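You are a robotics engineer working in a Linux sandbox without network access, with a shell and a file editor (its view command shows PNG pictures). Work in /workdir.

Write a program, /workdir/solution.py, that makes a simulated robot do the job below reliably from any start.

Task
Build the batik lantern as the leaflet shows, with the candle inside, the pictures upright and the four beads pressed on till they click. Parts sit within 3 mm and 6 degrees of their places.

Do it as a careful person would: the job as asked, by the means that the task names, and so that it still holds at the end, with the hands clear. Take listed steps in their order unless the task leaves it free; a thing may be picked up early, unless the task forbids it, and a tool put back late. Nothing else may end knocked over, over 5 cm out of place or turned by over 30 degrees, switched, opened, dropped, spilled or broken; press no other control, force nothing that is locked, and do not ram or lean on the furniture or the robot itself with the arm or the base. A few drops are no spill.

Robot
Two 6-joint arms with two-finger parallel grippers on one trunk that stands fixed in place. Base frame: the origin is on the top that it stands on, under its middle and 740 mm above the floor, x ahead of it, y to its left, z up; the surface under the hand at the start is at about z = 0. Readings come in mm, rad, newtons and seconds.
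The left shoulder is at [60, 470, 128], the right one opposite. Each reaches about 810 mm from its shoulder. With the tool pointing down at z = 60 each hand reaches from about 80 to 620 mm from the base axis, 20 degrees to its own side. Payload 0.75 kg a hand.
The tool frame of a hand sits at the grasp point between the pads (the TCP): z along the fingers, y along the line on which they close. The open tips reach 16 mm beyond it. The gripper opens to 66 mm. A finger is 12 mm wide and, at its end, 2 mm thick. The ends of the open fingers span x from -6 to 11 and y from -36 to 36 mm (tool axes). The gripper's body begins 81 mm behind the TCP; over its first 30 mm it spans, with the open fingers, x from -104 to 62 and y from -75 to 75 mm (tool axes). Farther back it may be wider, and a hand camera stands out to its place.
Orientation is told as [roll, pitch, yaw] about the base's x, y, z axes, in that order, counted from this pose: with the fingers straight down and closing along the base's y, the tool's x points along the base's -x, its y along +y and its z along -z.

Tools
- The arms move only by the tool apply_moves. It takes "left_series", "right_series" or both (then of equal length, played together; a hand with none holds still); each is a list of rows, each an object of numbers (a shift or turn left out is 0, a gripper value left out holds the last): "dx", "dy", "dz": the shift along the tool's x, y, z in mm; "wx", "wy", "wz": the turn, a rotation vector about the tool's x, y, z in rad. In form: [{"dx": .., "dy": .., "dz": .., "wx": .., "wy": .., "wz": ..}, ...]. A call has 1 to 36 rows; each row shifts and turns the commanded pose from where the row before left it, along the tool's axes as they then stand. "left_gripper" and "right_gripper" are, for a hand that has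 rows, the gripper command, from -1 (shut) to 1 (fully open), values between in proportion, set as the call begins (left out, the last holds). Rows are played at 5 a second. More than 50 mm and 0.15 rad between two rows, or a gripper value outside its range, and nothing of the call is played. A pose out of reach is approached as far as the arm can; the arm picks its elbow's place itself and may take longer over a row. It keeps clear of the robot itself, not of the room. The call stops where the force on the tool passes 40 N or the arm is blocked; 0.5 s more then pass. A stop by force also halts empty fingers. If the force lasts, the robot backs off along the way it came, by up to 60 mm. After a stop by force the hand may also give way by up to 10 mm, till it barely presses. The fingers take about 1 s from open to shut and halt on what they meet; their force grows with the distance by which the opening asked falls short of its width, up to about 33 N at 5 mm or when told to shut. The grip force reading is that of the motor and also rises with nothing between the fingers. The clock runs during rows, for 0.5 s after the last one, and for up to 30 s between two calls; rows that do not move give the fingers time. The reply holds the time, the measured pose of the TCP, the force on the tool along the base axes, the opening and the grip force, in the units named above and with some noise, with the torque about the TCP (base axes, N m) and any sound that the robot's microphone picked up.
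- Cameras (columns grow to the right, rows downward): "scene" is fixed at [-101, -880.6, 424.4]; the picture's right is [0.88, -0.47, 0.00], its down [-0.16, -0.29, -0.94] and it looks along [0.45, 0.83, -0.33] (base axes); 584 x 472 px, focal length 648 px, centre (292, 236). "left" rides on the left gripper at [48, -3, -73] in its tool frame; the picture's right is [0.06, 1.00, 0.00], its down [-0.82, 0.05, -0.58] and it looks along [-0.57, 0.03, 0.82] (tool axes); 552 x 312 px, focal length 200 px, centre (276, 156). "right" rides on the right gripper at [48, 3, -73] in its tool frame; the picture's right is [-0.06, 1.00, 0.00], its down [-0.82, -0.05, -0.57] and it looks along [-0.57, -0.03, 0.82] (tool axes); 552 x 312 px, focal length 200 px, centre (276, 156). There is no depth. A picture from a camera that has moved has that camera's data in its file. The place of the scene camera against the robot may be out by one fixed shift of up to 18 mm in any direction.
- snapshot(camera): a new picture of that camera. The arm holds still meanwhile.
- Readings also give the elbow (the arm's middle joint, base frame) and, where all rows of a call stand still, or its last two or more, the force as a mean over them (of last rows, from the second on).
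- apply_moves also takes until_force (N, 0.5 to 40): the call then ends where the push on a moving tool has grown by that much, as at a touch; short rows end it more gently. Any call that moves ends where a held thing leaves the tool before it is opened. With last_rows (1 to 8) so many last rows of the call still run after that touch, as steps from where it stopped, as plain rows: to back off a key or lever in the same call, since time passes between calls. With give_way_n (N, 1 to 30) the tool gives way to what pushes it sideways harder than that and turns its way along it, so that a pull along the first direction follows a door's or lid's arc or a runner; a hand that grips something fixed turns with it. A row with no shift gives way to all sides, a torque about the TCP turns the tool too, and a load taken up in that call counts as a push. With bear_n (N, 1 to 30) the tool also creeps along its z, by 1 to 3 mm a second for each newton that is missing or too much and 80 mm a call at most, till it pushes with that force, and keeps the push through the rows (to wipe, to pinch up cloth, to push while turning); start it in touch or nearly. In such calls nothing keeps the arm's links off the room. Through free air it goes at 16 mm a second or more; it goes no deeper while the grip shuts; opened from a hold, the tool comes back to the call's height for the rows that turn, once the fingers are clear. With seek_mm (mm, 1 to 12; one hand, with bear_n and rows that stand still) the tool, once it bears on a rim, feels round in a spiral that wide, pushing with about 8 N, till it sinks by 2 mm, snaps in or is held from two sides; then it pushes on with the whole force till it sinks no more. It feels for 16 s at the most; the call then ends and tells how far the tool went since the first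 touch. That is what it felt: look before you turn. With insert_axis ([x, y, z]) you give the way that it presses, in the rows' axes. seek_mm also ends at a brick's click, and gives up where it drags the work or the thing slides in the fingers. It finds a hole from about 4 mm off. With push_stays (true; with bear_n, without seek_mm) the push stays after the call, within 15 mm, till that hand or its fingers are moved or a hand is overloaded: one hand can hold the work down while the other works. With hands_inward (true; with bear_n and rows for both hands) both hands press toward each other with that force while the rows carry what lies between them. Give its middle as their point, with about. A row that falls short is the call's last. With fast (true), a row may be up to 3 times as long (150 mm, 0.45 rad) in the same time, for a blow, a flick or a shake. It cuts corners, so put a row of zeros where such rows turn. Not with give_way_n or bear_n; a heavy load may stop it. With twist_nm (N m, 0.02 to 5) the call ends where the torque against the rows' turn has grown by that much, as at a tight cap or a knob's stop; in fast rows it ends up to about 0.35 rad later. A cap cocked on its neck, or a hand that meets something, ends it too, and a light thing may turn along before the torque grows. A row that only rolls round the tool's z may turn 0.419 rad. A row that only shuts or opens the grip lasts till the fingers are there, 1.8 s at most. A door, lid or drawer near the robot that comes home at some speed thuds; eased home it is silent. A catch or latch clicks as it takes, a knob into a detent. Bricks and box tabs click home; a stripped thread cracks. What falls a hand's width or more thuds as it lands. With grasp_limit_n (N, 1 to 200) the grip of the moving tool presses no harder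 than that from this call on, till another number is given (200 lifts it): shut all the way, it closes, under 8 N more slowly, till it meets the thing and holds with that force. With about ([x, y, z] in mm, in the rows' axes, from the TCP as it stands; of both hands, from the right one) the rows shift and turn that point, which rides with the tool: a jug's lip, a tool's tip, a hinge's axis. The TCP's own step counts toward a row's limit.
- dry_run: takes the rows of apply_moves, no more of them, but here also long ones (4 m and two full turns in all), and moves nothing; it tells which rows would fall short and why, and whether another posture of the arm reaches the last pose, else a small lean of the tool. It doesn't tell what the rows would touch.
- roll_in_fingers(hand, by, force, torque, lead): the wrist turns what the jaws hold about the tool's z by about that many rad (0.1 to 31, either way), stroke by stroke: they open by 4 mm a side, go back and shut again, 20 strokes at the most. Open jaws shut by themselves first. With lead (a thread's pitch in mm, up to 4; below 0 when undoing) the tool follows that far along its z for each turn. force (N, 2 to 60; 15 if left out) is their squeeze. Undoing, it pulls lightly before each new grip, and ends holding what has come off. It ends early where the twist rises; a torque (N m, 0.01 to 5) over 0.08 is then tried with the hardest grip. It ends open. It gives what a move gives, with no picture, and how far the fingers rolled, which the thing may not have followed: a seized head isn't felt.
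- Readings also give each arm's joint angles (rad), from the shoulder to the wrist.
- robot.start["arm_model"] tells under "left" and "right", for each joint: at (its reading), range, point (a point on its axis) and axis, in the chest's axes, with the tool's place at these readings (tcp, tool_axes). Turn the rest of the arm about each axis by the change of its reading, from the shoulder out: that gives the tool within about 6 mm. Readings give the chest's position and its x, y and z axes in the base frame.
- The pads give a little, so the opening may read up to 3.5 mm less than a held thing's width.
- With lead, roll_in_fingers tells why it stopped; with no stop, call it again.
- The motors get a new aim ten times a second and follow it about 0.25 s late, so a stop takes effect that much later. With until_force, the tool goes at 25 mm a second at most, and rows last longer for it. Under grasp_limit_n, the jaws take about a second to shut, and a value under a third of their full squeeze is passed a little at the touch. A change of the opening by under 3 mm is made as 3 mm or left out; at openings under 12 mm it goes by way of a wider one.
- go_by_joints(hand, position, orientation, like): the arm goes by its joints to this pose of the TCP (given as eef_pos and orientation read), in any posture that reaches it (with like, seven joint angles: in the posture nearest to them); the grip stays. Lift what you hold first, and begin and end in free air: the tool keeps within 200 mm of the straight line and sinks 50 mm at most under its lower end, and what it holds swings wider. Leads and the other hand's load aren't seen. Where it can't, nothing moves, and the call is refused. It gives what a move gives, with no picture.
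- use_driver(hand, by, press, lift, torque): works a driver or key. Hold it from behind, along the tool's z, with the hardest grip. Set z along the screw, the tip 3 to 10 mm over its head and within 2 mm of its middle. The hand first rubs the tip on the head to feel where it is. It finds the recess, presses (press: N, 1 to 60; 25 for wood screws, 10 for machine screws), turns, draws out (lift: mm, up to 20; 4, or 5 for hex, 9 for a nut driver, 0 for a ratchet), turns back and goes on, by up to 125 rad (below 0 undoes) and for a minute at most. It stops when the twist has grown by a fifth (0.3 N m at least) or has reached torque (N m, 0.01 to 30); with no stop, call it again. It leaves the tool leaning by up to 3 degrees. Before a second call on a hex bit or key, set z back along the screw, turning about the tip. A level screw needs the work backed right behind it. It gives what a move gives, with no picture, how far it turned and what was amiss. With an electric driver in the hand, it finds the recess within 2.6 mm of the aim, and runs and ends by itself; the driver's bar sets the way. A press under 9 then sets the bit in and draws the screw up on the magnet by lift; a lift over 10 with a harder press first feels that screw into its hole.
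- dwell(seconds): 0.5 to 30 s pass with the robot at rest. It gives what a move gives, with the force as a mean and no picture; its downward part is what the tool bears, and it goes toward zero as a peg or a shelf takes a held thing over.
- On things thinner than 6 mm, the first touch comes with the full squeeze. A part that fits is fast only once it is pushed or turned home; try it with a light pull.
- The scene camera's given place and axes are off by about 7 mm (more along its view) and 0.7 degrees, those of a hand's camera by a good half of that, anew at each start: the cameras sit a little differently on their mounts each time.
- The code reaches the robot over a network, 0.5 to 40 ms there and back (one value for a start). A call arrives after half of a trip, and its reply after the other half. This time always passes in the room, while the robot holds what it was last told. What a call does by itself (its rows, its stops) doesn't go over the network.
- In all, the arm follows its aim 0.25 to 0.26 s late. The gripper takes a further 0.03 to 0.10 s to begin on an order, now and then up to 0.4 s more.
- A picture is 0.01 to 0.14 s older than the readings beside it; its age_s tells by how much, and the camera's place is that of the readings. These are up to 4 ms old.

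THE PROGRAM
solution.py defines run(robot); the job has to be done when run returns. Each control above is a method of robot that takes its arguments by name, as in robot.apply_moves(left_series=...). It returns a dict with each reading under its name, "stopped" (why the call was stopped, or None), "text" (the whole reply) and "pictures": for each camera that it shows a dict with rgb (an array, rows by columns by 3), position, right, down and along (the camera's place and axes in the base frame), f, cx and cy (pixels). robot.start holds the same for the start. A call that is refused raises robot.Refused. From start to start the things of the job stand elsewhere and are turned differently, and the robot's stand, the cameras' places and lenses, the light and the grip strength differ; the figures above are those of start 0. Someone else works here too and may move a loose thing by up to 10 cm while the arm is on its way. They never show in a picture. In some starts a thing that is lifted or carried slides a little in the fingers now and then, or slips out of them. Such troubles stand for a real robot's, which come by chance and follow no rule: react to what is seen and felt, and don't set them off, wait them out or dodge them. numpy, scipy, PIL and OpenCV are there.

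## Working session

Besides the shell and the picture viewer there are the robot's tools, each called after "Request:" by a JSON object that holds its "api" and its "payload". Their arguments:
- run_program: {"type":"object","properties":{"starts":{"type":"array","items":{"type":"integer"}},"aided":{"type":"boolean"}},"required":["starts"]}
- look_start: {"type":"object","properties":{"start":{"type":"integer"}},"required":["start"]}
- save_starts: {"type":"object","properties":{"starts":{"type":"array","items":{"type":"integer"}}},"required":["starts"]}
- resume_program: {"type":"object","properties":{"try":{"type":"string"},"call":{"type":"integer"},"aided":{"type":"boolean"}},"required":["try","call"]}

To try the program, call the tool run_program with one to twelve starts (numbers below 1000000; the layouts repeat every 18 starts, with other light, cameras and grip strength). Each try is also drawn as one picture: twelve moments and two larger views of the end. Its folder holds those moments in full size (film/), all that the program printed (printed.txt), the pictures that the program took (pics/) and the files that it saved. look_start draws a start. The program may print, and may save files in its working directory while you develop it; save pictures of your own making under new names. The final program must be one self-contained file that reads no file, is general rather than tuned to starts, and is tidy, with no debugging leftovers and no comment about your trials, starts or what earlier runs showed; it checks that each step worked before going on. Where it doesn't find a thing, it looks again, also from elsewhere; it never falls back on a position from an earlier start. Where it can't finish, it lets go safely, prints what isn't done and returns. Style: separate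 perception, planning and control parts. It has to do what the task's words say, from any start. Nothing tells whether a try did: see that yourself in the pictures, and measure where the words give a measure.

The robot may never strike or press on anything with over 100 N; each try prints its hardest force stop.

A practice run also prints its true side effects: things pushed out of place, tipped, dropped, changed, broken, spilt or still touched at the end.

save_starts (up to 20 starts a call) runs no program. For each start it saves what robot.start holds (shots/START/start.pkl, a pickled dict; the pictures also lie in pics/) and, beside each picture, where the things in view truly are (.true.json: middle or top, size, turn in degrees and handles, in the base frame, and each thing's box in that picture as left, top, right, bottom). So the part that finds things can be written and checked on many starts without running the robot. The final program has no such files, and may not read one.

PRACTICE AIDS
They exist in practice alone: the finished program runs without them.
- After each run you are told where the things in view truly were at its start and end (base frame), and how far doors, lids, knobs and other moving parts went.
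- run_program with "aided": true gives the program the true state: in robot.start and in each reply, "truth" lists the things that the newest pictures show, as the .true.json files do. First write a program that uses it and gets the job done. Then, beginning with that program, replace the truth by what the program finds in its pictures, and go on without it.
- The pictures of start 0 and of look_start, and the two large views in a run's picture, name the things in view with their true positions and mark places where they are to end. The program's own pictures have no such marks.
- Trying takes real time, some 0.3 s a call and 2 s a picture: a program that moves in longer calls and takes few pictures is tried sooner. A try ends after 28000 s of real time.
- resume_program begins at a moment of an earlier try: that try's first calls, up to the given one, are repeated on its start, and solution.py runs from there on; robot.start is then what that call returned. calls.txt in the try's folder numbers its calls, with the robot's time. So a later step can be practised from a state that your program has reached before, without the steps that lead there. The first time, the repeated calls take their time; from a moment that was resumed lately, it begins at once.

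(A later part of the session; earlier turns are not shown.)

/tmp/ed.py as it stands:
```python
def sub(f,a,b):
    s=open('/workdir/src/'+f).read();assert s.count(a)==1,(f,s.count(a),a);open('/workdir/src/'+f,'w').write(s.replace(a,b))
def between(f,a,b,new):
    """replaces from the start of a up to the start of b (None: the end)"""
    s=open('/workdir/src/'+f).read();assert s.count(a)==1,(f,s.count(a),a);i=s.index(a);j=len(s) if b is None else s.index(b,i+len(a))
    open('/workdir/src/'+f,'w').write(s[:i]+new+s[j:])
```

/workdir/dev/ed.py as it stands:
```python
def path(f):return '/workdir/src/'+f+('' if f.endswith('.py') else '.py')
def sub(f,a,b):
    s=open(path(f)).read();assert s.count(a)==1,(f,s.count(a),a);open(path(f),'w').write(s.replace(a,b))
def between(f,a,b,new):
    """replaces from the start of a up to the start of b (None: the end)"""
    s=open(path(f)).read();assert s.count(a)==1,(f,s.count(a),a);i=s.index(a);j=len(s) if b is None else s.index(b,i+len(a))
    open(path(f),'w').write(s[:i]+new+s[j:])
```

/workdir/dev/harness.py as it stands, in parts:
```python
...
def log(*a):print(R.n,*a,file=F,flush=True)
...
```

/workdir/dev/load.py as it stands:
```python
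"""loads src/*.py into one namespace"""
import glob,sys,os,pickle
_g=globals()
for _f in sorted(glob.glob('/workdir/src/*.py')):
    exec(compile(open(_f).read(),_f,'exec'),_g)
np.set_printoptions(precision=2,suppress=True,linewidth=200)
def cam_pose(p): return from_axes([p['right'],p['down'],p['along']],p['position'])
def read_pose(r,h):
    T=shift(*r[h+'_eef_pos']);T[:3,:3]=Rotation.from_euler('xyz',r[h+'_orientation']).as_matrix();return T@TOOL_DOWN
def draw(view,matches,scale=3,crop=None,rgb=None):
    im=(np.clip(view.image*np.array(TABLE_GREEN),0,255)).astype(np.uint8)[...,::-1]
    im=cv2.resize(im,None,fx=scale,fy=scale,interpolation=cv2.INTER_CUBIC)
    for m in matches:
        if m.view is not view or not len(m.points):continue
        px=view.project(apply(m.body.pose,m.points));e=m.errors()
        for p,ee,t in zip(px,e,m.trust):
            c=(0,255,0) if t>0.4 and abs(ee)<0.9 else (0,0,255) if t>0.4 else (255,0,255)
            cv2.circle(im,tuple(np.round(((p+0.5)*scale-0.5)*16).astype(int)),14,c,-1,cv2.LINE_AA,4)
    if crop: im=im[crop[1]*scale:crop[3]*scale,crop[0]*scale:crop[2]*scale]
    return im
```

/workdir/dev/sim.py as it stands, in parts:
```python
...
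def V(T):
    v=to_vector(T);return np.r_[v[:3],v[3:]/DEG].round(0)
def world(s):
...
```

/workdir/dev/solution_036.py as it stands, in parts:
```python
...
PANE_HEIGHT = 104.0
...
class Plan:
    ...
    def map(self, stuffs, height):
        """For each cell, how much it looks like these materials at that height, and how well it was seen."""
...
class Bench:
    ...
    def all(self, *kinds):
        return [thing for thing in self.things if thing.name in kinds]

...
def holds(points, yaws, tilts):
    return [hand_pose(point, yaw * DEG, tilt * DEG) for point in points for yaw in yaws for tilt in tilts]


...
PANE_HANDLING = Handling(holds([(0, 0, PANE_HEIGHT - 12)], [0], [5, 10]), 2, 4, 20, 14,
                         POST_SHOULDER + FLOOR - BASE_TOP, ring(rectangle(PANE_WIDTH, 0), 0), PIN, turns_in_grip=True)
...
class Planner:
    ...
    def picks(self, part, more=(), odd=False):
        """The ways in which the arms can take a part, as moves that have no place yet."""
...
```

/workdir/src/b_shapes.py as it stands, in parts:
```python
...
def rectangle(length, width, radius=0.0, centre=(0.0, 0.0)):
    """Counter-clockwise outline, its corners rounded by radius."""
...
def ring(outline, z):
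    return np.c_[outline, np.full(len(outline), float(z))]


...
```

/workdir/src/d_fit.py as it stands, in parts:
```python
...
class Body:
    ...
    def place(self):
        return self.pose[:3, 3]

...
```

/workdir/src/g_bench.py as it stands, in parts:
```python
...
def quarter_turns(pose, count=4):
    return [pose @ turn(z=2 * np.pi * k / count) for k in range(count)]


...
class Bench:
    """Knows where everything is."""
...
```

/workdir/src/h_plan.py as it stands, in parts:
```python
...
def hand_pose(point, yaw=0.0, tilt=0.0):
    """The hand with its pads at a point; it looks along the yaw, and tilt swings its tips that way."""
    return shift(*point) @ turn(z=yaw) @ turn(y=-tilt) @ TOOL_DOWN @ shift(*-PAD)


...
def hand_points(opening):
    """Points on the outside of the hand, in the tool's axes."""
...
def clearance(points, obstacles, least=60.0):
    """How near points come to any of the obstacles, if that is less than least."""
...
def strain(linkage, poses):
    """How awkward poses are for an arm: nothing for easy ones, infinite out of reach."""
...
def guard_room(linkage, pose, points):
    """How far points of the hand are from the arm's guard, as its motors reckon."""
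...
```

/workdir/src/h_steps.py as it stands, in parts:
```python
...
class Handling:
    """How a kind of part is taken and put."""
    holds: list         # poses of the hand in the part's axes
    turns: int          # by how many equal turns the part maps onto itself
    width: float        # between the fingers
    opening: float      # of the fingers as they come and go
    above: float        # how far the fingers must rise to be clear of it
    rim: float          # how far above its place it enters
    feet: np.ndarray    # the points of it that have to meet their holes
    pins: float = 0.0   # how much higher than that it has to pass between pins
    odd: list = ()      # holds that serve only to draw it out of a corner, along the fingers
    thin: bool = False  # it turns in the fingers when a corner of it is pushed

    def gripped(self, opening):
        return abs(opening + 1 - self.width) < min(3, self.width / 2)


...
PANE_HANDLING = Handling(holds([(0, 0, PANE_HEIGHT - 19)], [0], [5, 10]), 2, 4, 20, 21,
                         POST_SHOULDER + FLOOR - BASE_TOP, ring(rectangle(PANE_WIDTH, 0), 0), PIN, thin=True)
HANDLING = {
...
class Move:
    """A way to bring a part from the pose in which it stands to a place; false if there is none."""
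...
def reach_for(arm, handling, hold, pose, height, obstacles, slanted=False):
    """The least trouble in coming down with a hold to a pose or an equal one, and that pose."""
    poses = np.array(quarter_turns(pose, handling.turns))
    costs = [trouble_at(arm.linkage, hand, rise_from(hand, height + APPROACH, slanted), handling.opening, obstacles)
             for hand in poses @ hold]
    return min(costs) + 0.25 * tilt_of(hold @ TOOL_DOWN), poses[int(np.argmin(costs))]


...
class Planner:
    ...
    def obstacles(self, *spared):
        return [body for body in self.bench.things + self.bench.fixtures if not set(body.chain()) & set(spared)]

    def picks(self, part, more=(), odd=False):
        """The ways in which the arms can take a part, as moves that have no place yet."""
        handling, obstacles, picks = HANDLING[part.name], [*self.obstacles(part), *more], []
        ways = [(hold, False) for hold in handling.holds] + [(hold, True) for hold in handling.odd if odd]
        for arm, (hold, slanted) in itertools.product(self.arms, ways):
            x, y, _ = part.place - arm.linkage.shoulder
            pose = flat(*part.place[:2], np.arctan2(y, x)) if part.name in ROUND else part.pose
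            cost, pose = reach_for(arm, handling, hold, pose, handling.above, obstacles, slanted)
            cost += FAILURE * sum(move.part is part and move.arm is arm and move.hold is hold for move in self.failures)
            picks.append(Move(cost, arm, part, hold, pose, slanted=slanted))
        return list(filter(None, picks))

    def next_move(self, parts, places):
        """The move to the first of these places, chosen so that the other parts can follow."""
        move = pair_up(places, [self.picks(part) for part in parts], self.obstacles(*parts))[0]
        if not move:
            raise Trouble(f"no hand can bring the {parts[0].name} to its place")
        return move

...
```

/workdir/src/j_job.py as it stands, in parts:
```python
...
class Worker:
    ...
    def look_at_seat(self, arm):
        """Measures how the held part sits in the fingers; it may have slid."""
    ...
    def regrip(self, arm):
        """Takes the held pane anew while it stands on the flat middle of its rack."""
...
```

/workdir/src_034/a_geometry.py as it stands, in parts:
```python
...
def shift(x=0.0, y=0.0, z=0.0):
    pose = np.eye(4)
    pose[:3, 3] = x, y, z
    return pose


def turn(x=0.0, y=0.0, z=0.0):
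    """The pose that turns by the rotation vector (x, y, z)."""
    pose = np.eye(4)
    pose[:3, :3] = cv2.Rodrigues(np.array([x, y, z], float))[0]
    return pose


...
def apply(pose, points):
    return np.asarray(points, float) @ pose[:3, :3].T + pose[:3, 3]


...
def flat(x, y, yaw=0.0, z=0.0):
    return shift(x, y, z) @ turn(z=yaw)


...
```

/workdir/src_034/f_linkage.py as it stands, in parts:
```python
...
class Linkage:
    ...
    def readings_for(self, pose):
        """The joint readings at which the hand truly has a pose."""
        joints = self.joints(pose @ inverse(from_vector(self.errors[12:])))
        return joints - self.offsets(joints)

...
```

```bash
cd /workdir/dev && export OMP_NUM_THREADS=1 OPENBLAS_NUM_THREADS=1 && (timeout 550 python t27.py 0 0 1 2 3 4 5 6 7 8 > /tmp/a.txt 2>&1 & timeout 550 python t27.py 0 9 10 11 12 13 14 15 16 17 > /tmp/b.txt 2>&1; wait); cat /tmp/a.txt /tmp/b.txt
```

```text
0 40s [185. -22. -60.] 18 
1 38s [200. -35. -45.] 16 
2 39s [175. -48. -45.] 15 
3 25s [  87. -171. -150.] 7 Trouble: there is no place at which both hands can work on the lantern. | Trouble: there is no place at which both hands can work on the lantern. | Trouble: there is no place at which both hands can work on the lantern. | Trouble: there is no place at which both hands can work on the lantern. | Trouble: there is no place at which both hands can work on the lantern. | Trouble: there is no place at which both hands can work on the lantern. | STOP there is no place at which both hands can work on the lantern
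4 36s [185. -22. -60.] 15 caR 2.0 t12
5 22s [175. -35. -30.] 16 caR 1.8 t0
6 41s [185. -22. -60.] 16 beR 1.9 t34
7 44s [185. -22. -60.] 18 beL 3.4 t34>[450. 200.]
8 42s [200. -22. -60.] 16 
9 36s [185. -22. -60.] 15 beL 1.7 t24
10 36s [185. -22. -60.] 15 
11 45s [175. -35.  30.] 18 caL 2.8 t34
12 40s [183. -56. -57.] 15 
13 37s [175. -22. -60.] 15 
14 37s [185. -22. -60.] 15 caL 2.1 t24
15 39s [215. -35. -45.] 17 beL 1.9 t34
16 38s [185. -22. -60.] 16 
17 37s [175. -35.  15.] 16 caL 2.8 t0
```

View /workdir/start0/pics/000_scene.png

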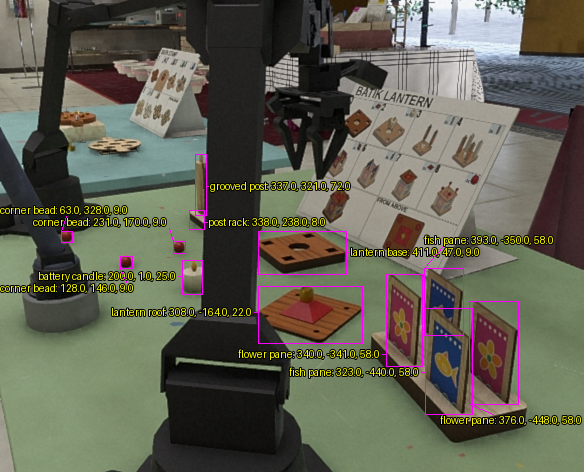

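```bash
cd /workdir/dev && grep -n "PANE_HANDLING = " -A1 solution_036.py; cat sim.py; export OMP_NUM_THREADS=1 OPENBLAS_NUM_THREADS=1; cat > t47.py <<'E'
from sim import *
import load
for s in map(int,sys.argv[1:]):
    arms,B=world(s);P=Planner(arms,B)
    for depth in (19,17,15,13):
      for tilts in ([5,10],[0],[15]):
        load.PANE_HANDLING.holds=holds([(0,0,PANE_HEIGHT-depth)],[0],tilts)
        print(s,depth,tilts,[[(m.arm.side[0],round(m.cost,1)) for m in P.picks(p)] for p in B.all('flower pane','fish pane')])
E
python t47.py 3
```

```text
1259:PANE_HANDLING = Handling(holds([(0, 0, PANE_HEIGHT - 12)], [0], [5, 10]), 2, 4, 20, 14,
1260-                         POST_SHOULDER + FLOOR - BASE_TOP, ring(rectangle(PANE_WIDTH, 0), 0), PIN, turns_in_grip=True)
"""offline: layouts from truth"""
from load import *
import json,time
NM={'lantern base':'base','lantern roof':'roof','grooved post':'post','corner bead':'bead','battery candle':'candle'}
def V(T):
    v=to_vector(T);return np.r_[v[:3],v[3:]/DEG].round(0)
def world(s):
    T={}
    for c in ['scene','left','right']:
        for t in json.load(open(f'/workdir/shots/{s}/pics/000_{c}.true.json'))['things']:T[(t['name'],tuple(t['centre']))]=t
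    class R:start=pickle.load(open(f'/workdir/shots/{s}/start.pkl','rb'))
    arms=[Arm(R,h) for h in('left','right')];B=Bench([a.linkage for a in arms])
    P=lambda t:flat(*t['centre'][:2],t['yaw']*DEG,t['foot_top_z'][0])
    for t in T.values():
        k=NM.get(t['name'],t['name'])
        if k in SHAPES and 'rack' not in k:B.add(k,P(t))
    po=B.all('post');d=max((a.place-b.place for a in po for b in po),key=np.linalg.norm)
    r=B.add('post rack',flat(*np.mean([p.place for p in po],0)[:2],np.arctan2(d[1],d[0])))
    for p in po:p.attach(r)
    pa=B.all('flower pane','fish pane');r=B.add('pane rack',flat(*np.mean([p.place for p in pa],0)[:2],yaw_of(pa[0].pose)))
    for p in pa:p.attach(r)
    xs=max(max(t['centre'][0]+(70 if 'lantern' in t['name'] else 20) for t in T.values() if abs(t['centre'][1])<260 and t['name']!='leaflet')+5,500)
    B.fixtures.append(Body("leaflet", box_shape((0, -215, 0), (100, 215, 285)), flat(xs,0) @ turn(y=LEAFLET_LEAN)))
    for k,n in(('candle',1),('bead',4)):  # fill up what the start pictures miss
        rng=np.random.default_rng(s)
        while len(B.all(k))<n:
            p=flat(rng.uniform(30,450),rng.uniform(-100,400))
            if clearance(apply(p,box_points(SHAPES[k])),B.things+B.fixtures)>25:B.add(k,p)
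    return arms,B
3 19 [5, 10] [[('r', np.float64(0.2)), ('r', np.float64(0.2))], [('r', np.float64(0.2)), ('r', np.float64(0.2))], [('r', np.float64(0.2)), ('r', np.float64(0.2))], []]
3 19 [0] [[('r', np.float64(0.2))], [('r', np.float64(0.2))], [('r', np.float64(0.2))], [('r', np.float64(0.8))]]
3 19 [15] [[('r', np.float64(0.3))], [('r', np.float64(0.3))], [('r', np.float64(0.3))], [('r', np.float64(1.1))]]
3 17 [5, 10] [[('r', np.float64(0.2)), ('r', np.float64(0.2))], [('r', np.float64(0.2)), ('r', np.float64(0.2))], [('r', np.float64(0.2)), ('r', np.float64(0.2))], []]
3 17 [0] [[('r', np.float64(0.2))], [('r', np.float64(0.2))], [('r', np.float64(0.2))], [('r', np.float64(0.8))]]
3 17 [15] [[('r', np.float64(0.3))], [('r', np.float64(0.3))], [('r', np.float64(0.3))], [('r', np.float64(1.0))]]
3 15 [5, 10] [[('r', np.float64(0.2)), ('r', np.float64(0.2))], [('r', np.float64(0.2)), ('r', np.float64(0.2))], [('r', np.float64(0.2)), ('r', np.float64(0.2))], [('r', np.float64(3.8))]]
3 15 [0] [[('r', np.float64(0.2))], [('r', np.float64(0.2))], [('r', np.float64(0.2))], [('r', np.float64(0.7))]]
3 15 [15] [[('r', np.float64(0.2))], [('r', np.float64(0.3))], [('r', np.float64(0.3))], [('r', np.float64(0.9))]]
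3 13 [5, 10] [[('r', np.float64(0.2)), ('r', np.float64(0.2))], [('r', np.float64(0.2)), ('r', np.float64(0.2))], [('r', np.float64(0.2)), ('r', np.float64(0.2))], [('r', np.float64(2.7))]]
3 13 [0] [[('r', np.float64(0.2))], [('r', np.float64(0.2))], [('r', np.float64(0.2))], [('r', np.float64(0.7))]]
3 13 [15] [[('r', np.float64(0.2))], [('r', np.float64(0.3))], [('r', np.float64(0.3))], [('r', np.float64(0.8))]]
```

```bash
cd /workdir/dev && export OMP_NUM_THREADS=1 OPENBLAS_NUM_THREADS=1; cat > t48.py <<'E'
from sim import *
import load
s=3
arms,B=world(s);P=Planner(arms,B)
p=B.all('flower pane','fish pane')[3];a=arms[1]
print([V(q.pose) for q in B.all('flower pane','fish pane','pane rack')])
for tilt in (-5,0,5,10,15,20):
  for k,pose in enumerate(quarter_turns(p.pose,2)):
    hand=pose@hand_pose((0,0,PANE_HEIGHT-19),0,tilt*DEG)
    steps=[shift(z=z)@hand for z in (0,16,47)]
    pts=hand_points(20)
    print(tilt,k,'joints',a.linkage.readings_for(hand).round(2),'strain %.1f'%strain(a.linkage,steps[::2]),'guard %.1f'%min(guard_room(a.linkage,st,pts) for st in steps),[(o.name,round(clearance(np.vstack([apply(st,pts) for st in steps]),[o],30),1)) for o in P.obstacles(p) if clearance(np.vstack([apply(st,pts) for st in steps]),[o],30)<20])
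E
python t48.py; grep -n "tilt" /workdir/runs/036_start39/printed.txt | head -3; grep -h "TAKE.*pane" /workdir/runs/037*/trace.txt /workdir/runs/0*_start3/trace.txt
```

```text
[array([ 459., -239.,    6.,   -0.,   -0., -107.]), array([ 480., -351.,    6.,   -0.,   -0., -107.]), array([ 429., -335.,    6.,   -0.,   -0., -107.]), array([ 510., -256.,    6.,   -0.,   -0., -107.]), array([ 470., -295.,    0.,   -0.,   -0., -107.])]
-5 0 joints [0.41 0.67 1.12 0.07 1.29 2.26] strain 0.0 guard inf [('leaflet', np.float64(16.7))]
-5 1 joints [ 0.48  0.79  0.93 -0.06  1.49 -0.79] strain 0.0 guard inf [('leaflet', np.float64(-16.0))]
0 0 joints [0.44 0.72 1.04 0.   1.38 2.31] strain 0.0 guard inf [('leaflet', np.float64(7.9))]
0 1 joints [ 0.45  0.74  1.01  0.    1.4  -0.82] strain 0.0 guard inf [('leaflet', np.float64(-10.6))]
5 0 joints [ 0.47  0.77  0.96 -0.06  1.48  2.34] strain 0.0 guard inf [('leaflet', np.float64(-0.3))]
5 1 joints [ 0.42  0.69  1.09  0.07  1.31 -0.87] strain 0.0 guard inf [('leaflet', np.float64(-5.2))]
10 0 joints [ 0.49  0.82  0.87 -0.12  1.57  2.37] strain 0.0 guard inf [('leaflet', np.float64(-5.1))]
10 1 joints [ 0.39  0.65  1.16  0.14  1.22 -0.92] strain 0.0 guard inf [('leaflet', np.float64(0.2))]
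15 0 joints [ 0.51  0.88  0.78 -0.18  1.67  2.38] strain 0.0 guard inf [('leaflet', np.float64(-9.3))]
15 1 joints [ 0.36  0.62  1.23  0.23  1.14 -0.99] strain 0.0 guard inf [('leaflet', np.float64(5.5))]
20 0 joints [ 0.54  0.94  0.68 -0.24  1.77  2.39] strain 0.6 guard inf [('leaflet', np.float64(-13.5))]
20 1 joints [ 0.33  0.59  1.3   0.32  1.07 -1.07] strain 0.0 guard inf [('leaflet', np.float64(10.6))]
442 TAKE flower pane right cost 0.5 tilt 5 [481.0, -353.0] -> [155.0, -73.0]
479 TAKE flower pane right cost 0.5 tilt 10 [460.0, -240.0] -> [213.0, -12.0]
518 TAKE fish pane right cost 0.4 tilt 5 [430.0, -336.0] -> [214.0, -72.0]
551 TAKE fish pane right cost 0.4 tilt 5 [511.0, -257.0] -> [154.0, -12.0]
262 TAKE flower pane right cost 0.4 tilt 6 [481.0, -352.0] -> [177.0, -48.0]
304 TAKE flower pane right cost 0.4 tilt 6 [460.0, -239.0] -> [258.0, -28.0]
345 TAKE fish pane right cost 0.4 tilt 6 [428.0, -335.0] -> [228.0, -79.0]
434 TAKE fish pane right cost 0.5 tilt 6 [512.0, -256.0] -> [204.0, -5.0]
512 TAKE fish pane right cost 0.5 tilt 6 [513.0, -256.0] -> [205.0, -5.0]
592 TAKE fish pane right cost 0.5 tilt 6 [514.0, -257.0] -> [205.0, -5.0]
675 TAKE fish pane right cost 0.5 tilt 6 [515.0, -258.0] -> [205.0, -6.0]
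236 TAKE flower pane right cost 0.5 tilt 6 [481.0, -352.0] -> [156.0, -79.0]
271 TAKE flower pane right cost 0.5 tilt 12 [459.0, -239.0] -> [215.0, -20.0]
303 TAKE fish pane right cost 0.4 tilt 6 [511.0, -256.0] -> [215.0, -80.0]
345 TAKE fish pane right cost 0.4 tilt 6 [429.0, -335.0] -> [156.0, -20.0]
296 TAKE flower pane right cost 0.5 tilt 6 [460.0, -241.0] -> [146.0, -80.0]
356 TAKE flower pane right cost 0.5 tilt 6 [480.0, -352.0] -> [205.0, -19.0]
393 TAKE fish pane right cost 0.4 tilt 6 [511.0, -256.0] -> [206.0, -78.0]
432 TAKE fish pane right cost 0.4 tilt 6 [429.0, -335.0] -> [146.0, -19.0]
```

```bash
cd /workdir/dev && export OMP_NUM_THREADS=1 OPENBLAS_NUM_THREADS=1; python - <<'E'
from ed import *
sub('h_steps','''    odd: list = ()      # holds that serve only to draw it out of a corner, along the fingers
''','''    spare: list = ()    # holds that serve where there is no room for the usual ones
    odd: list = ()      # holds that serve only to draw it out of a corner, along the fingers
''')
sub('h_steps','''POST_SHOULDER + FLOOR - BASE_TOP, ring(rectangle(PANE_WIDTH, 0), 0), PIN, thin=True)''','''POST_SHOULDER + FLOOR - BASE_TOP, ring(rectangle(PANE_WIDTH, 0), 0), PIN,
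                         spare=holds([(0, 0, PANE_HEIGHT - 17)], [0], [0, 15]), thin=True)''')
between('h_steps','''    def picks(self, part, more=(), odd=False):''','''    def next_move(''','''    def picks(self, part, more=(), odd=False):
        """The ways in which the arms can take a part, as moves that have no place yet."""
        handling, obstacles = HANDLING[part.name], [*self.obstacles(part), *more]

        def pick(arm, hold, slanted):
            x, y, _ = part.place - arm.linkage.shoulder
            pose = flat(*part.place[:2], np.arctan2(y, x)) if part.name in ROUND else part.pose
            cost, pose = reach_for(arm, handling, hold, pose, handling.above, obstacles, slanted)
            cost += FAILURE * sum(move.part is part and move.arm is arm and move.hold is hold for move in self.failures)
            return Move(cost, arm, part, hold, pose, slanted=slanted)

        def picks_with(choice, slanted=False):
            return list(filter(None, [pick(arm, hold, slanted) for arm in self.arms for hold in choice]))

        straight = picks_with(handling.holds) or picks_with(handling.spare)
        return straight + picks_with(handling.odd if odd else (), slanted=True)

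''')
E
python t27.py 0 3 5
cat >> harness.py <<'E'
if os.path.exists('/workdir/dev/force.txt'):
    # exercise rare paths of the program itself
    _sv=Bench.survey
    def sv(s,views):
        _sv(s,views);p=s.all('post')
        if p and not getattr(s,'_f',0):s._f=1;p[1].local=p[1].local@turn(z=np.pi/2);log('FORCED post turn')
    Bench.survey=sv
    _pi=Worker.put_in
    def pi(s,arm,*a):
        if 'pane' in arm.held.name and getattr(s,'_n',0)<2:
            s._n=getattr(s,'_n',0)+1;s.look_at_seat(arm);s.regrip(arm)
        return _pi(s,arm,*a)
    Worker.put_in=pi
E
touch force.txt; cat load.py
```

```text
3 35s [175. -48. -45.] 15 beL 3.3 t34
5 18s [175. -35. -30.] 16 caR 1.8 t0
"""loads src/*.py into one namespace"""
import glob,sys,os,pickle
_g=globals()
for _f in sorted(glob.glob('/workdir/src/*.py')):
    exec(compile(open(_f).read(),_f,'exec'),_g)
np.set_printoptions(precision=2,suppress=True,linewidth=200)
def cam_pose(p): return from_axes([p['right'],p['down'],p['along']],p['position'])
def read_pose(r,h):
    T=shift(*r[h+'_eef_pos']);T[:3,:3]=Rotation.from_euler('xyz',r[h+'_orientation']).as_matrix();return T@TOOL_DOWN
def draw(view,matches,scale=3,crop=None,rgb=None):
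    im=(np.clip(view.image*np.array(TABLE_GREEN),0,255)).astype(np.uint8)[...,::-1]
    im=cv2.resize(im,None,fx=scale,fy=scale,interpolation=cv2.INTER_CUBIC)
    for m in matches:
        if m.view is not view or not len(m.points):continue
        px=view.project(apply(m.body.pose,m.points));e=m.errors()
        for p,ee,t in zip(px,e,m.trust):
            c=(0,255,0) if t>0.4 and abs(ee)<0.9 else (0,0,255) if t>0.4 else (255,0,255)
            cv2.circle(im,tuple(np.round(((p+0.5)*scale-0.5)*16).astype(int)),14,c,-1,cv2.LINE_AA,4)
    if crop: im=im[crop[1]*scale:crop[3]*scale,crop[0]*scale:crop[2]*scale]
    return im
```

Request:
{"api": "run_program", "payload": {"starts": [3,16,39,5,11,14], "aided": true}}

```text
start 3: the program crashed; ended at 445 s after 265 calls; force stops 0; side effects: batik lantern pane is still touched; picture: runs/038_start3/film.png
truly, at the start (base frame, mm): lantern base middle [87.0, -171.0, 9.0], turned -150.0 degrees; battery candle middle [134.0, 277.0, 25.0], turned -150.0 degrees; grooved post middle [401.0, 231.0, 72.0], turned -91.0 degrees; grooved post middle [400.0, 176.0, 72.0], turned -1.0 degrees; grooved post middle [399.0, 121.0, 72.0], turned -91.0 degrees; grooved post middle [398.0, 66.0, 72.0], turned 179.0 degrees; flower pane middle [459.0, -239.0, 58.0], turned -107.0 degrees; flower pane middle [480.0, -351.0, 58.0], turned -107.0 degrees; fish pane middle [429.0, -335.0, 58.0], turned -107.0 degrees; fish pane middle [510.0, -256.0, 58.0], turned -107.0 degrees; lantern roof middle [459.0, -78.0, 22.0], turned 179.0 degrees; corner bead middle [250.0, 73.0, 9.0], turned 98.0 degrees; corner bead middle [278.0, 156.0, 9.0], turned 50.0 degrees; corner bead middle [377.0, 388.0, 9.0], turned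 -159.0 degrees; corner bead middle [195.0, 401.0, 9.0], turned 75.0 degrees
truly, at the end (base frame, mm): lantern base middle [175.0, -49.0, 9.0], turned 150.0 degrees; battery candle middle [175.0, -49.0, 31.0], turned -152.0 degrees; grooved post middle [160.0, 9.0, 72.0], turned -120.0 degrees; grooved post middle [233.0, -33.0, 72.0], turned 150.0 degrees; grooved post middle [118.0, -64.0, 72.0], turned -29.0 degrees; grooved post middle [191.0, -106.0, 72.0], turned 60.0 degrees; flower pane middle [459.0, -240.0, 58.0], turned -107.0 degrees; flower pane middle [456.0, -345.0, 87.0], turned -107.0 degrees; fish pane middle [429.0, -335.0, 58.0], turned -107.0 degrees; fish pane middle [510.0, -256.0, 58.0], turned -107.0 degrees; lantern roof middle [459.0, -78.0, 22.0], turned 179.0 degrees; corner bead middle [250.0, 73.0, 9.0], turned 98.0 degrees; corner bead middle [278.0, 156.0, 9.0], turned 50.0 degrees; corner bead middle [377.0, 388.0, 9.0], turned -159.0 degrees; corner bead middle [195.0, 401.0, 9.0], turned 75.0 degrees; pane rack middle [470.0, -295.0, 12.0], turned -107.0 degrees
Trouble: the post's grooves face another way than it seemed from afar.
Traceback (most recent call last):
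  File "/workdir/dev/harness.py", line 79, in go
    try:load.run(R)
        ~~~~~~~~^^^
  File "/workdir/src/k_run.py", line 128, in run
    job.build()
    ~~~~~~~~~^^
  File "/workdir/src/k_run.py", line 118, in build
    self.persist(self.fasten, kind, count + 1)
    ~~~~~~~~~~~~^^^^^^^^^^^^^^^^^^^^^^^^^^^^^^
  File "/workdir/src/k_run.py", line 30, in persist
    return step(*arguments)
  File "/workdir/src/k_run.py", line 107, in fasten
    self.add_part(kind)
    ~~~~~~~~~~~~~^^^^^^
  File "/workdir/src/k_run.py", line 102, in add_part
    self.worker.put_in(move.arm, base, local, HANDLING[kind].rim, HANDLING[kind].pins)
    ~~~~~~~~~~~~~~~~~~^^^^^^^^^^^^^^^^^^^^^^^^^^^^^^^^^^^^^^^^^^^^^^^^^^^^^^^^^^^^^^^^
  File "/workdir/dev/harness.py", line 93, in pi
    s._n=getattr(s,'_n',0)+1;s.look_at_seat(arm);s.regrip(arm)
                                                 ~~~~~~~~^^^^^
  File "/workdir/dev/harness.py", line 39, in g
    r=f(self,*a,**k)
  File "/workdir/src/j_job.py", line 256, in regrip
    self.lower(arm, rack.pose @ place, 5, self.come_down(arm, shift(z=10) @ rack.pose @ place), gently=True)
    ~~~~~~~~~~^^^^^^^^^^^^^^^^^^^^^^^^^^^^^^^^^^^^^^^^^^^^^^^^^^^^^^^^^^^^^^^^^^^^^^^^^^^^^^^^^^^^^^^^^^^^^^
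TypeError: lower() got an unexpected keyword argument 'gently'

start 16: the program crashed; ended at 499 s after 298 calls; force stops 0; side effects: batik lantern pane is still touched; picture: runs/038_start16/film.png
truly, at the start (base frame, mm): lantern base middle [221.0, -244.0, 9.0], turned -26.0 degrees; battery candle middle [144.0, 239.0, 25.0], turned -103.0 degrees; grooved post middle [438.0, 253.0, 72.0], turned -89.0 degrees; grooved post middle [439.0, 198.0, 72.0], turned 1.0 degrees; grooved post middle [439.0, 143.0, 72.0], turned -89.0 degrees; grooved post middle [440.0, 88.0, 72.0], turned -179.0 degrees; flower pane middle [415.0, -315.0, 58.0], turned -105.0 degrees; flower pane middle [441.0, -426.0, 58.0], turned -105.0 degrees; fish pane middle [389.0, -412.0, 58.0], turned -105.0 degrees; fish pane middle [467.0, -329.0, 58.0], turned -105.0 degrees; lantern roof middle [344.0, -19.0, 22.0], turned -83.0 degrees; corner bead middle [287.0, 196.0, 9.0], turned 173.0 degrees; corner bead middle [105.0, -1.0, 9.0], turned 128.0 degrees; corner bead middle [224.0, 188.0, 9.0], turned 3.0 degrees; corner bead middle [428.0, -114.0, 9.0], turned 163.0 degrees; post rack middle [439.0, 171.0, 8.0], turned -89.0 degrees
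truly, at the end (base frame, mm): lantern base middle [173.0, -12.0, 9.0], turned -61.0 degrees; battery candle middle [173.0, -12.0, 31.0], turned -115.0 degrees; grooved post middle [116.0, 4.0, 72.0], turned -61.0 degrees; grooved post middle [189.0, 45.0, 72.0], turned -151.0 degrees; grooved post middle [157.0, -69.0, 72.0], turned 29.0 degrees; grooved post middle [230.0, -28.0, 72.0], turned 119.0 degrees; flower pane middle [415.0, -315.0, 58.0], turned -105.0 degrees; flower pane middle [413.0, -418.0, 85.0], turned -105.0 degrees; fish pane middle [389.0, -412.0, 58.0], turned -105.0 degrees; fish pane middle [467.0, -329.0, 58.0], turned -105.0 degrees; lantern roof middle [344.0, -19.0, 22.0], turned -83.0 degrees; corner bead middle [287.0, 196.0, 9.0], turned 173.0 degrees; corner bead middle [153.0, 176.0, 9.0], turned -34.0 degrees; corner bead middle [224.0, 188.0, 9.0], turned 3.0 degrees; corner bead middle [428.0, -114.0, 9.0], turned 163.0 degrees; pane rack middle [428.0, -371.0, 12.0], turned -105.0 degrees
Trouble: the post's grooves face another way than it seemed from afar.
Traceback (most recent call last):
  File "/workdir/dev/harness.py", line 79, in go
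    try:load.run(R)
        ~~~~~~~~^^^
  File "/workdir/src/k_run.py", line 128, in run
    job.build()
    ~~~~~~~~~^^
  File "/workdir/src/k_run.py", line 118, in build
    self.persist(self.fasten, kind, count + 1)
    ~~~~~~~~~~~~^^^^^^^^^^^^^^^^^^^^^^^^^^^^^^
  File "/workdir/src/k_run.py", line 30, in persist
    return step(*arguments)
  File "/workdir/src/k_run.py", line 107, in fasten
    self.add_part(kind)
    ~~~~~~~~~~~~~^^^^^^
  File "/workdir/src/k_run.py", line 102, in add_part
    self.worker.put_in(move.arm, base, local, HANDLING[kind].rim, HANDLING[kind].pins)
    ~~~~~~~~~~~~~~~~~~^^^^^^^^^^^^^^^^^^^^^^^^^^^^^^^^^^^^^^^^^^^^^^^^^^^^^^^^^^^^^^^^
  File "/workdir/dev/harness.py", line 93, in pi
    s._n=getattr(s,'_n',0)+1;s.look_at_seat(arm);s.regrip(arm)
                                                 ~~~~~~~~^^^^^
  File "/workdir/dev/harness.py", line 39, in g
    r=f(self,*a,**k)
  File "/workdir/src/j_job.py", line 256, in regrip
    self.lower(arm, rack.pose @ place, 5, self.come_down(arm, shift(z=10) @ rack.pose @ place), gently=True)
    ~~~~~~~~~~^^^^^^^^^^^^^^^^^^^^^^^^^^^^^^^^^^^^^^^^^^^^^^^^^^^^^^^^^^^^^^^^^^^^^^^^^^^^^^^^^^^^^^^^^^^^^^
TypeError: lower() got an unexpected keyword argument 'gently'

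start 39: the program crashed; ended at 444 s after 253 calls; force stops 0; side effects: batik lantern pane is still touched; picture: runs/038_start39/film.png
truly, at the start (base frame, mm): lantern base middle [87.0, -171.0, 9.0], turned -150.0 degrees; battery candle middle [134.0, 277.0, 25.0], turned -150.0 degrees; grooved post middle [401.0, 231.0, 72.0], turned -91.0 degrees; grooved post middle [400.0, 176.0, 72.0], turned -1.0 degrees; grooved post middle [399.0, 121.0, 72.0], turned -91.0 degrees; grooved post middle [398.0, 66.0, 72.0], turned 179.0 degrees; flower pane middle [459.0, -240.0, 58.0], turned -108.0 degrees; flower pane middle [480.0, -351.0, 58.0], turned -108.0 degrees; fish pane middle [429.0, -335.0, 58.0], turned -108.0 degrees; fish pane middle [510.0, -256.0, 58.0], turned -108.0 degrees; lantern roof middle [459.0, -78.0, 22.0], turned 179.0 degrees; corner bead middle [377.0, 388.0, 9.0], turned -159.0 degrees; corner bead middle [195.0, 401.0, 9.0], turned 75.0 degrees; post rack middle [400.0, 148.0, 8.0], turned -91.0 degrees; pane rack middle [469.0, -295.0, 12.0], turned -108.0 degrees; leaflet middle [651.0, 49.0, 133.0], turned -87.0 degrees
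truly, at the end (base frame, mm): lantern base middle [173.0, -45.0, 9.0], turned 150.0 degrees; battery candle middle [173.0, -45.0, 31.0], turned -158.0 degrees; grooved post middle [157.0, 13.0, 72.0], turned -120.0 degrees; grooved post middle [230.0, -29.0, 72.0], turned 150.0 degrees; grooved post middle [116.0, -60.0, 72.0], turned -30.0 degrees; grooved post middle [188.0, -102.0, 72.0], turned 60.0 degrees; flower pane middle [459.0, -240.0, 58.0], turned -107.0 degrees; flower pane middle [453.0, -344.0, 87.0], turned -108.0 degrees; fish pane middle [429.0, -335.0, 58.0], turned -107.0 degrees; fish pane middle [510.0, -256.0, 58.0], turned -107.0 degrees; lantern roof middle [459.0, -78.0, 22.0], turned 179.0 degrees; corner bead middle [250.0, 73.0, 9.0], turned 98.0 degrees; corner bead middle [278.0, 156.0, 9.0], turned 50.0 degrees; corner bead middle [195.0, 401.0, 9.0], turned 75.0 degrees; pane rack middle [469.0, -295.0, 12.0], turned -107.0 degrees; post rack middle [399.0, 149.0, 8.0], turned -91.0 degrees
Trouble: the post's grooves face another way than it seemed from afar.
Traceback (most recent call last):
  File "/workdir/dev/harness.py", line 79, in go
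    try:load.run(R)
        ~~~~~~~~^^^
  File "/workdir/src/k_run.py", line 128, in run
    job.build()
    ~~~~~~~~~^^
  File "/workdir/src/k_run.py", line 118, in build
    self.persist(self.fasten, kind, count + 1)
    ~~~~~~~~~~~~^^^^^^^^^^^^^^^^^^^^^^^^^^^^^^
  File "/workdir/src/k_run.py", line 30, in persist
    return step(*arguments)
  File "/workdir/src/k_run.py", line 107, in fasten
    self.add_part(kind)
    ~~~~~~~~~~~~~^^^^^^
  File "/workdir/src/k_run.py", line 102, in add_part
    self.worker.put_in(move.arm, base, local, HANDLING[kind].rim, HANDLING[kind].pins)
    ~~~~~~~~~~~~~~~~~~^^^^^^^^^^^^^^^^^^^^^^^^^^^^^^^^^^^^^^^^^^^^^^^^^^^^^^^^^^^^^^^^
  File "/workdir/dev/harness.py", line 93, in pi
    s._n=getattr(s,'_n',0)+1;s.look_at_seat(arm);s.regrip(arm)
                                                 ~~~~~~~~^^^^^
  File "/workdir/dev/harness.py", line 39, in g
    r=f(self,*a,**k)
  File "/workdir/src/j_job.py", line 256, in regrip
    self.lower(arm, rack.pose @ place, 5, self.come_down(arm, shift(z=10) @ rack.pose @ place), gently=True)
    ~~~~~~~~~~^^^^^^^^^^^^^^^^^^^^^^^^^^^^^^^^^^^^^^^^^^^^^^^^^^^^^^^^^^^^^^^^^^^^^^^^^^^^^^^^^^^^^^^^^^^^^^
TypeError: lower() got an unexpected keyword argument 'gently'

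start 5: the program crashed; ended at 571 s after 307 calls; force stops 0; side effects: batik lantern pane is still touched; picture: runs/038_start5/film.png
truly, at the start (base frame, mm): lantern base middle [376.0, 100.0, 9.0], turned -135.0 degrees; battery candle middle [397.0, -64.0, 25.0], turned 174.0 degrees; grooved post middle [330.0, 432.0, 72.0], turned -105.0 degrees; grooved post middle [317.0, 379.0, 72.0], turned -15.0 degrees; grooved post middle [303.0, 326.0, 72.0], turned -105.0 degrees; grooved post middle [289.0, 272.0, 72.0], turned 165.0 degrees; flower pane middle [266.0, -86.0, 58.0], turned -117.0 degrees; flower pane middle [268.0, -200.0, 58.0], turned -117.0 degrees; fish pane middle [220.0, -175.0, 58.0], turned -117.0 degrees; fish pane middle [314.0, -111.0, 58.0], turned -117.0 degrees; lantern roof middle [128.0, 128.0, 22.0], turned 160.0 degrees; corner bead middle [245.0, 513.0, 9.0], turned 9.0 degrees; corner bead middle [407.0, 473.0, 9.0], turned 117.0 degrees; corner bead middle [212.0, 369.0, 9.0], turned 85.0 degrees; pane rack middle [267.0, -143.0, 12.0], turned -117.0 degrees; post rack middle [310.0, 352.0, 8.0], turned -105.0 degrees
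truly, at the end (base frame, mm): lantern base middle [169.0, -24.0, 9.0], turned 45.0 degrees; battery candle middle [169.0, -25.0, 31.0], turned -125.0 degrees; grooved post middle [110.0, -25.0, 72.0], turned -45.0 degrees; grooved post middle [170.0, -84.0, 72.0], turned 45.0 degrees; grooved post middle [169.0, 35.0, 72.0], turned -134.0 degrees; grooved post middle [229.0, -24.0, 72.0], turned 135.0 degrees; flower pane middle [266.0, -87.0, 58.0], turned -117.0 degrees; flower pane middle [245.0, -188.0, 86.0], turned -117.0 degrees; fish pane middle [220.0, -175.0, 58.0], turned -117.0 degrees; fish pane middle [314.0, -111.0, 58.0], turned -117.0 degrees; lantern roof middle [145.0, 172.0, 22.0], turned -109.0 degrees; corner bead middle [245.0, 513.0, 9.0], turned 9.0 degrees; corner bead middle [407.0, 473.0, 9.0], turned 117.0 degrees; corner bead middle [212.0, 369.0, 9.0], turned 85.0 degrees; pane rack middle [267.0, -143.0, 12.0], turned -117.0 degrees; post rack middle [309.0, 353.0, 8.0], turned -104.0 degrees
Trouble: the roof slipped out of the fingers.
Trouble: the post's grooves face another way than it seemed from afar.
Traceback (most recent call last):
  File "/workdir/dev/harness.py", line 79, in go
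    try:load.run(R)
        ~~~~~~~~^^^
  File "/workdir/src/k_run.py", line 128, in run
    job.build()
    ~~~~~~~~~^^
  File "/workdir/src/k_run.py", line 118, in build
    self.persist(self.fasten, kind, count + 1)
    ~~~~~~~~~~~~^^^^^^^^^^^^^^^^^^^^^^^^^^^^^^
  File "/workdir/src/k_run.py", line 30, in persist
    return step(*arguments)
  File "/workdir/src/k_run.py", line 107, in fasten
    self.add_part(kind)
    ~~~~~~~~~~~~~^^^^^^
  File "/workdir/src/k_run.py", line 102, in add_part
    self.worker.put_in(move.arm, base, local, HANDLING[kind].rim, HANDLING[kind].pins)
    ~~~~~~~~~~~~~~~~~~^^^^^^^^^^^^^^^^^^^^^^^^^^^^^^^^^^^^^^^^^^^^^^^^^^^^^^^^^^^^^^^^
  File "/workdir/dev/harness.py", line 93, in pi
    s._n=getattr(s,'_n',0)+1;s.look_at_seat(arm);s.regrip(arm)
                                                 ~~~~~~~~^^^^^
  File "/workdir/dev/harness.py", line 39, in g
    r=f(self,*a,**k)
  File "/workdir/src/j_job.py", line 256, in regrip
    self.lower(arm, rack.pose @ place, 5, self.come_down(arm, shift(z=10) @ rack.pose @ place), gently=True)
    ~~~~~~~~~~^^^^^^^^^^^^^^^^^^^^^^^^^^^^^^^^^^^^^^^^^^^^^^^^^^^^^^^^^^^^^^^^^^^^^^^^^^^^^^^^^^^^^^^^^^^^^^
TypeError: lower() got an unexpected keyword argument 'gently'

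start 11: the program crashed; ended at 487 s after 266 calls; force stops 0; side effects: batik lantern pane is still touched; picture: runs/038_start11/film.png
truly, at the start (base frame, mm): lantern base middle [169.0, -55.0, 9.0], turned 169.0 degrees; battery candle middle [31.0, 97.0, 25.0], turned 57.0 degrees; grooved post middle [164.0, 279.0, 72.0], turned -75.0 degrees; grooved post middle [178.0, 226.0, 72.0], turned 15.0 degrees; grooved post middle [192.0, 173.0, 72.0], turned -75.0 degrees; grooved post middle [206.0, 120.0, 72.0], turned -165.0 degrees; flower pane middle [201.0, -222.0, 58.0], turned -80.0 degrees; flower pane middle [272.0, -311.0, 58.0], turned -80.0 degrees; fish pane middle [219.0, -320.0, 58.0], turned -80.0 degrees; fish pane middle [254.0, -212.0, 58.0], turned -80.0 degrees; lantern roof middle [344.0, -22.0, 22.0], turned -126.0 degrees; corner bead middle [207.0, 60.0, 9.0], turned 79.0 degrees; corner bead middle [67.0, 330.0, 9.0], turned 33.0 degrees; corner bead middle [297.0, 149.0, 9.0], turned -10.0 degrees; corner bead middle [312.0, 406.0, 9.0], turned 123.0 degrees; pane rack middle [237.0, -266.0, 12.0], turned -80.0 degrees
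truly, at the end (base frame, mm): lantern base middle [169.0, -56.0, 9.0], turned 169.0 degrees; battery candle middle [169.0, -56.0, 31.0], turned -175.0 degrees; grooved post middle [120.0, -89.0, 72.0], turned -11.0 degrees; grooved post middle [218.0, -22.0, 72.0], turned 170.0 degrees; grooved post middle [136.0, -6.0, 72.0], turned -101.0 degrees; grooved post middle [202.0, -105.0, 72.0], turned 79.0 degrees; flower pane middle [228.0, -215.0, 87.0], turned -79.0 degrees; flower pane middle [272.0, -311.0, 58.0], turned -80.0 degrees; fish pane middle [219.0, -321.0, 58.0], turned -80.0 degrees; fish pane middle [254.0, -212.0, 58.0], turned -80.0 degrees; lantern roof middle [344.0, -22.0, 22.0], turned -126.0 degrees; corner bead middle [297.0, 102.0, 9.0], turned 149.0 degrees; corner bead middle [200.0, 351.0, 9.0], turned 164.0 degrees; corner bead middle [297.0, 149.0, 9.0], turned -10.0 degrees; pane rack middle [237.0, -266.0, 12.0], turned -80.0 degrees; post rack middle [185.0, 200.0, 8.0], turned -75.0 degrees
Trouble: the post's grooves face another way than it seemed from afar.
Traceback (most recent call last):
  File "/workdir/dev/harness.py", line 79, in go
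    try:load.run(R)
        ~~~~~~~~^^^
  File "/workdir/src/k_run.py", line 128, in run
    job.build()
    ~~~~~~~~~^^
  File "/workdir/src/k_run.py", line 118, in build
    self.persist(self.fasten, kind, count + 1)
    ~~~~~~~~~~~~^^^^^^^^^^^^^^^^^^^^^^^^^^^^^^
  File "/workdir/src/k_run.py", line 30, in persist
    return step(*arguments)
  File "/workdir/src/k_run.py", line 107, in fasten
    self.add_part(kind)
    ~~~~~~~~~~~~~^^^^^^
  File "/workdir/src/k_run.py", line 102, in add_part
    self.worker.put_in(move.arm, base, local, HANDLING[kind].rim, HANDLING[kind].pins)
    ~~~~~~~~~~~~~~~~~~^^^^^^^^^^^^^^^^^^^^^^^^^^^^^^^^^^^^^^^^^^^^^^^^^^^^^^^^^^^^^^^^
  File "/workdir/dev/harness.py", line 93, in pi
    s._n=getattr(s,'_n',0)+1;s.look_at_seat(arm);s.regrip(arm)
                                                 ~~~~~~~~^^^^^
  File "/workdir/dev/harness.py", line 39, in g
    r=f(self,*a,**k)
  File "/workdir/src/j_job.py", line 256, in regrip
    self.lower(arm, rack.pose @ place, 5, self.come_down(arm, shift(z=10) @ rack.pose @ place), gently=True)
    ~~~~~~~~~~^^^^^^^^^^^^^^^^^^^^^^^^^^^^^^^^^^^^^^^^^^^^^^^^^^^^^^^^^^^^^^^^^^^^^^^^^^^^^^^^^^^^^^^^^^^^^^
TypeError: lower() got an unexpected keyword argument 'gently'

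start 14: the program crashed; ended at 448 s after 258 calls; force stops 0; side effects: batik lantern pane is still touched; picture: runs/038_start14/film.png
truly, at the start (base frame, mm): lantern base middle [460.0, -78.0, 9.0], turned 3.0 degrees; battery candle middle [488.0, 53.0, 25.0], turned -83.0 degrees; grooved post middle [318.0, 232.0, 72.0], turned -97.0 degrees; grooved post middle [311.0, 177.0, 72.0], turned -7.0 degrees; grooved post middle [304.0, 123.0, 72.0], turned -97.0 degrees; grooved post middle [297.0, 68.0, 72.0], turned 173.0 degrees; flower pane middle [420.0, -285.0, 58.0], turned -114.0 degrees; flower pane middle [429.0, -399.0, 58.0], turned -114.0 degrees; fish pane middle [380.0, -377.0, 58.0], turned -114.0 degrees; fish pane middle [470.0, -307.0, 58.0], turned -114.0 degrees; lantern roof middle [240.0, -297.0, 22.0], turned -109.0 degrees; corner bead middle [394.0, 234.0, 9.0], turned -115.0 degrees; corner bead middle [376.0, 102.0, 9.0], turned 29.0 degrees; corner bead middle [83.0, 105.0, 9.0], turned 47.0 degrees; post rack middle [307.0, 150.0, 8.0], turned -97.0 degrees; pane rack middle [425.0, -342.0, 12.0], turned -114.0 degrees
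truly, at the end (base frame, mm): lantern base middle [183.0, -24.0, 9.0], turned -61.0 degrees; battery candle middle [183.0, -25.0, 31.0], turned -99.0 degrees; grooved post middle [126.0, -8.0, 72.0], turned -61.0 degrees; grooved post middle [167.0, -81.0, 72.0], turned 29.0 degrees; grooved post middle [200.0, 33.0, 72.0], turned -151.0 degrees; grooved post middle [240.0, -41.0, 72.0], turned 119.0 degrees; flower pane middle [419.0, -285.0, 58.0], turned -114.0 degrees; flower pane middle [401.0, -387.0, 87.0], turned -115.0 degrees; fish pane middle [377.0, -376.0, 58.0], turned -114.0 degrees; fish pane middle [468.0, -307.0, 58.0], turned -114.0 degrees; lantern roof middle [240.0, -297.0, 22.0], turned -109.0 degrees; corner bead middle [394.0, 234.0, 9.0], turned -115.0 degrees; corner bead middle [376.0, 102.0, 9.0], turned 29.0 degrees; corner bead middle [83.0, 105.0, 9.0], turned 47.0 degrees; pane rack middle [423.0, -341.0, 12.0], turned -114.0 degrees; post rack middle [307.0, 151.0, 8.0], turned -97.0 degrees
Trouble: the post's grooves face another way than it seemed from afar.
Traceback (most recent call last):
  File "/workdir/dev/harness.py", line 79, in go
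    try:load.run(R)
        ~~~~~~~~^^^
  File "/workdir/src/k_run.py", line 128, in run
    job.build()
    ~~~~~~~~~^^
  File "/workdir/src/k_run.py", line 118, in build
    self.persist(self.fasten, kind, count + 1)
    ~~~~~~~~~~~~^^^^^^^^^^^^^^^^^^^^^^^^^^^^^^
  File "/workdir/src/k_run.py", line 30, in persist
    return step(*arguments)
  File "/workdir/src/k_run.py", line 107, in fasten
    self.add_part(kind)
    ~~~~~~~~~~~~~^^^^^^
  File "/workdir/src/k_run.py", line 102, in add_part
    self.worker.put_in(move.arm, base, local, HANDLING[kind].rim, HANDLING[kind].pins)
    ~~~~~~~~~~~~~~~~~~^^^^^^^^^^^^^^^^^^^^^^^^^^^^^^^^^^^^^^^^^^^^^^^^^^^^^^^^^^^^^^^^
  File "/workdir/dev/harness.py", line 93, in pi
    s._n=getattr(s,'_n',0)+1;s.look_at_seat(arm);s.regrip(arm)
                                                 ~~~~~~~~^^^^^
  File "/workdir/dev/harness.py", line 39, in g
    r=f(self,*a,**k)
  File "/workdir/src/j_job.py", line 256, in regrip
    self.lower(arm, rack.pose @ place, 5, self.come_down(arm, shift(z=10) @ rack.pose @ place), gently=True)
    ~~~~~~~~~~^^^^^^^^^^^^^^^^^^^^^^^^^^^^^^^^^^^^^^^^^^^^^^^^^^^^^^^^^^^^^^^^^^^^^^^^^^^^^^^^^^^^^^^^^^^^^^
TypeError: lower() got an unexpected keyword argument 'gently'
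```

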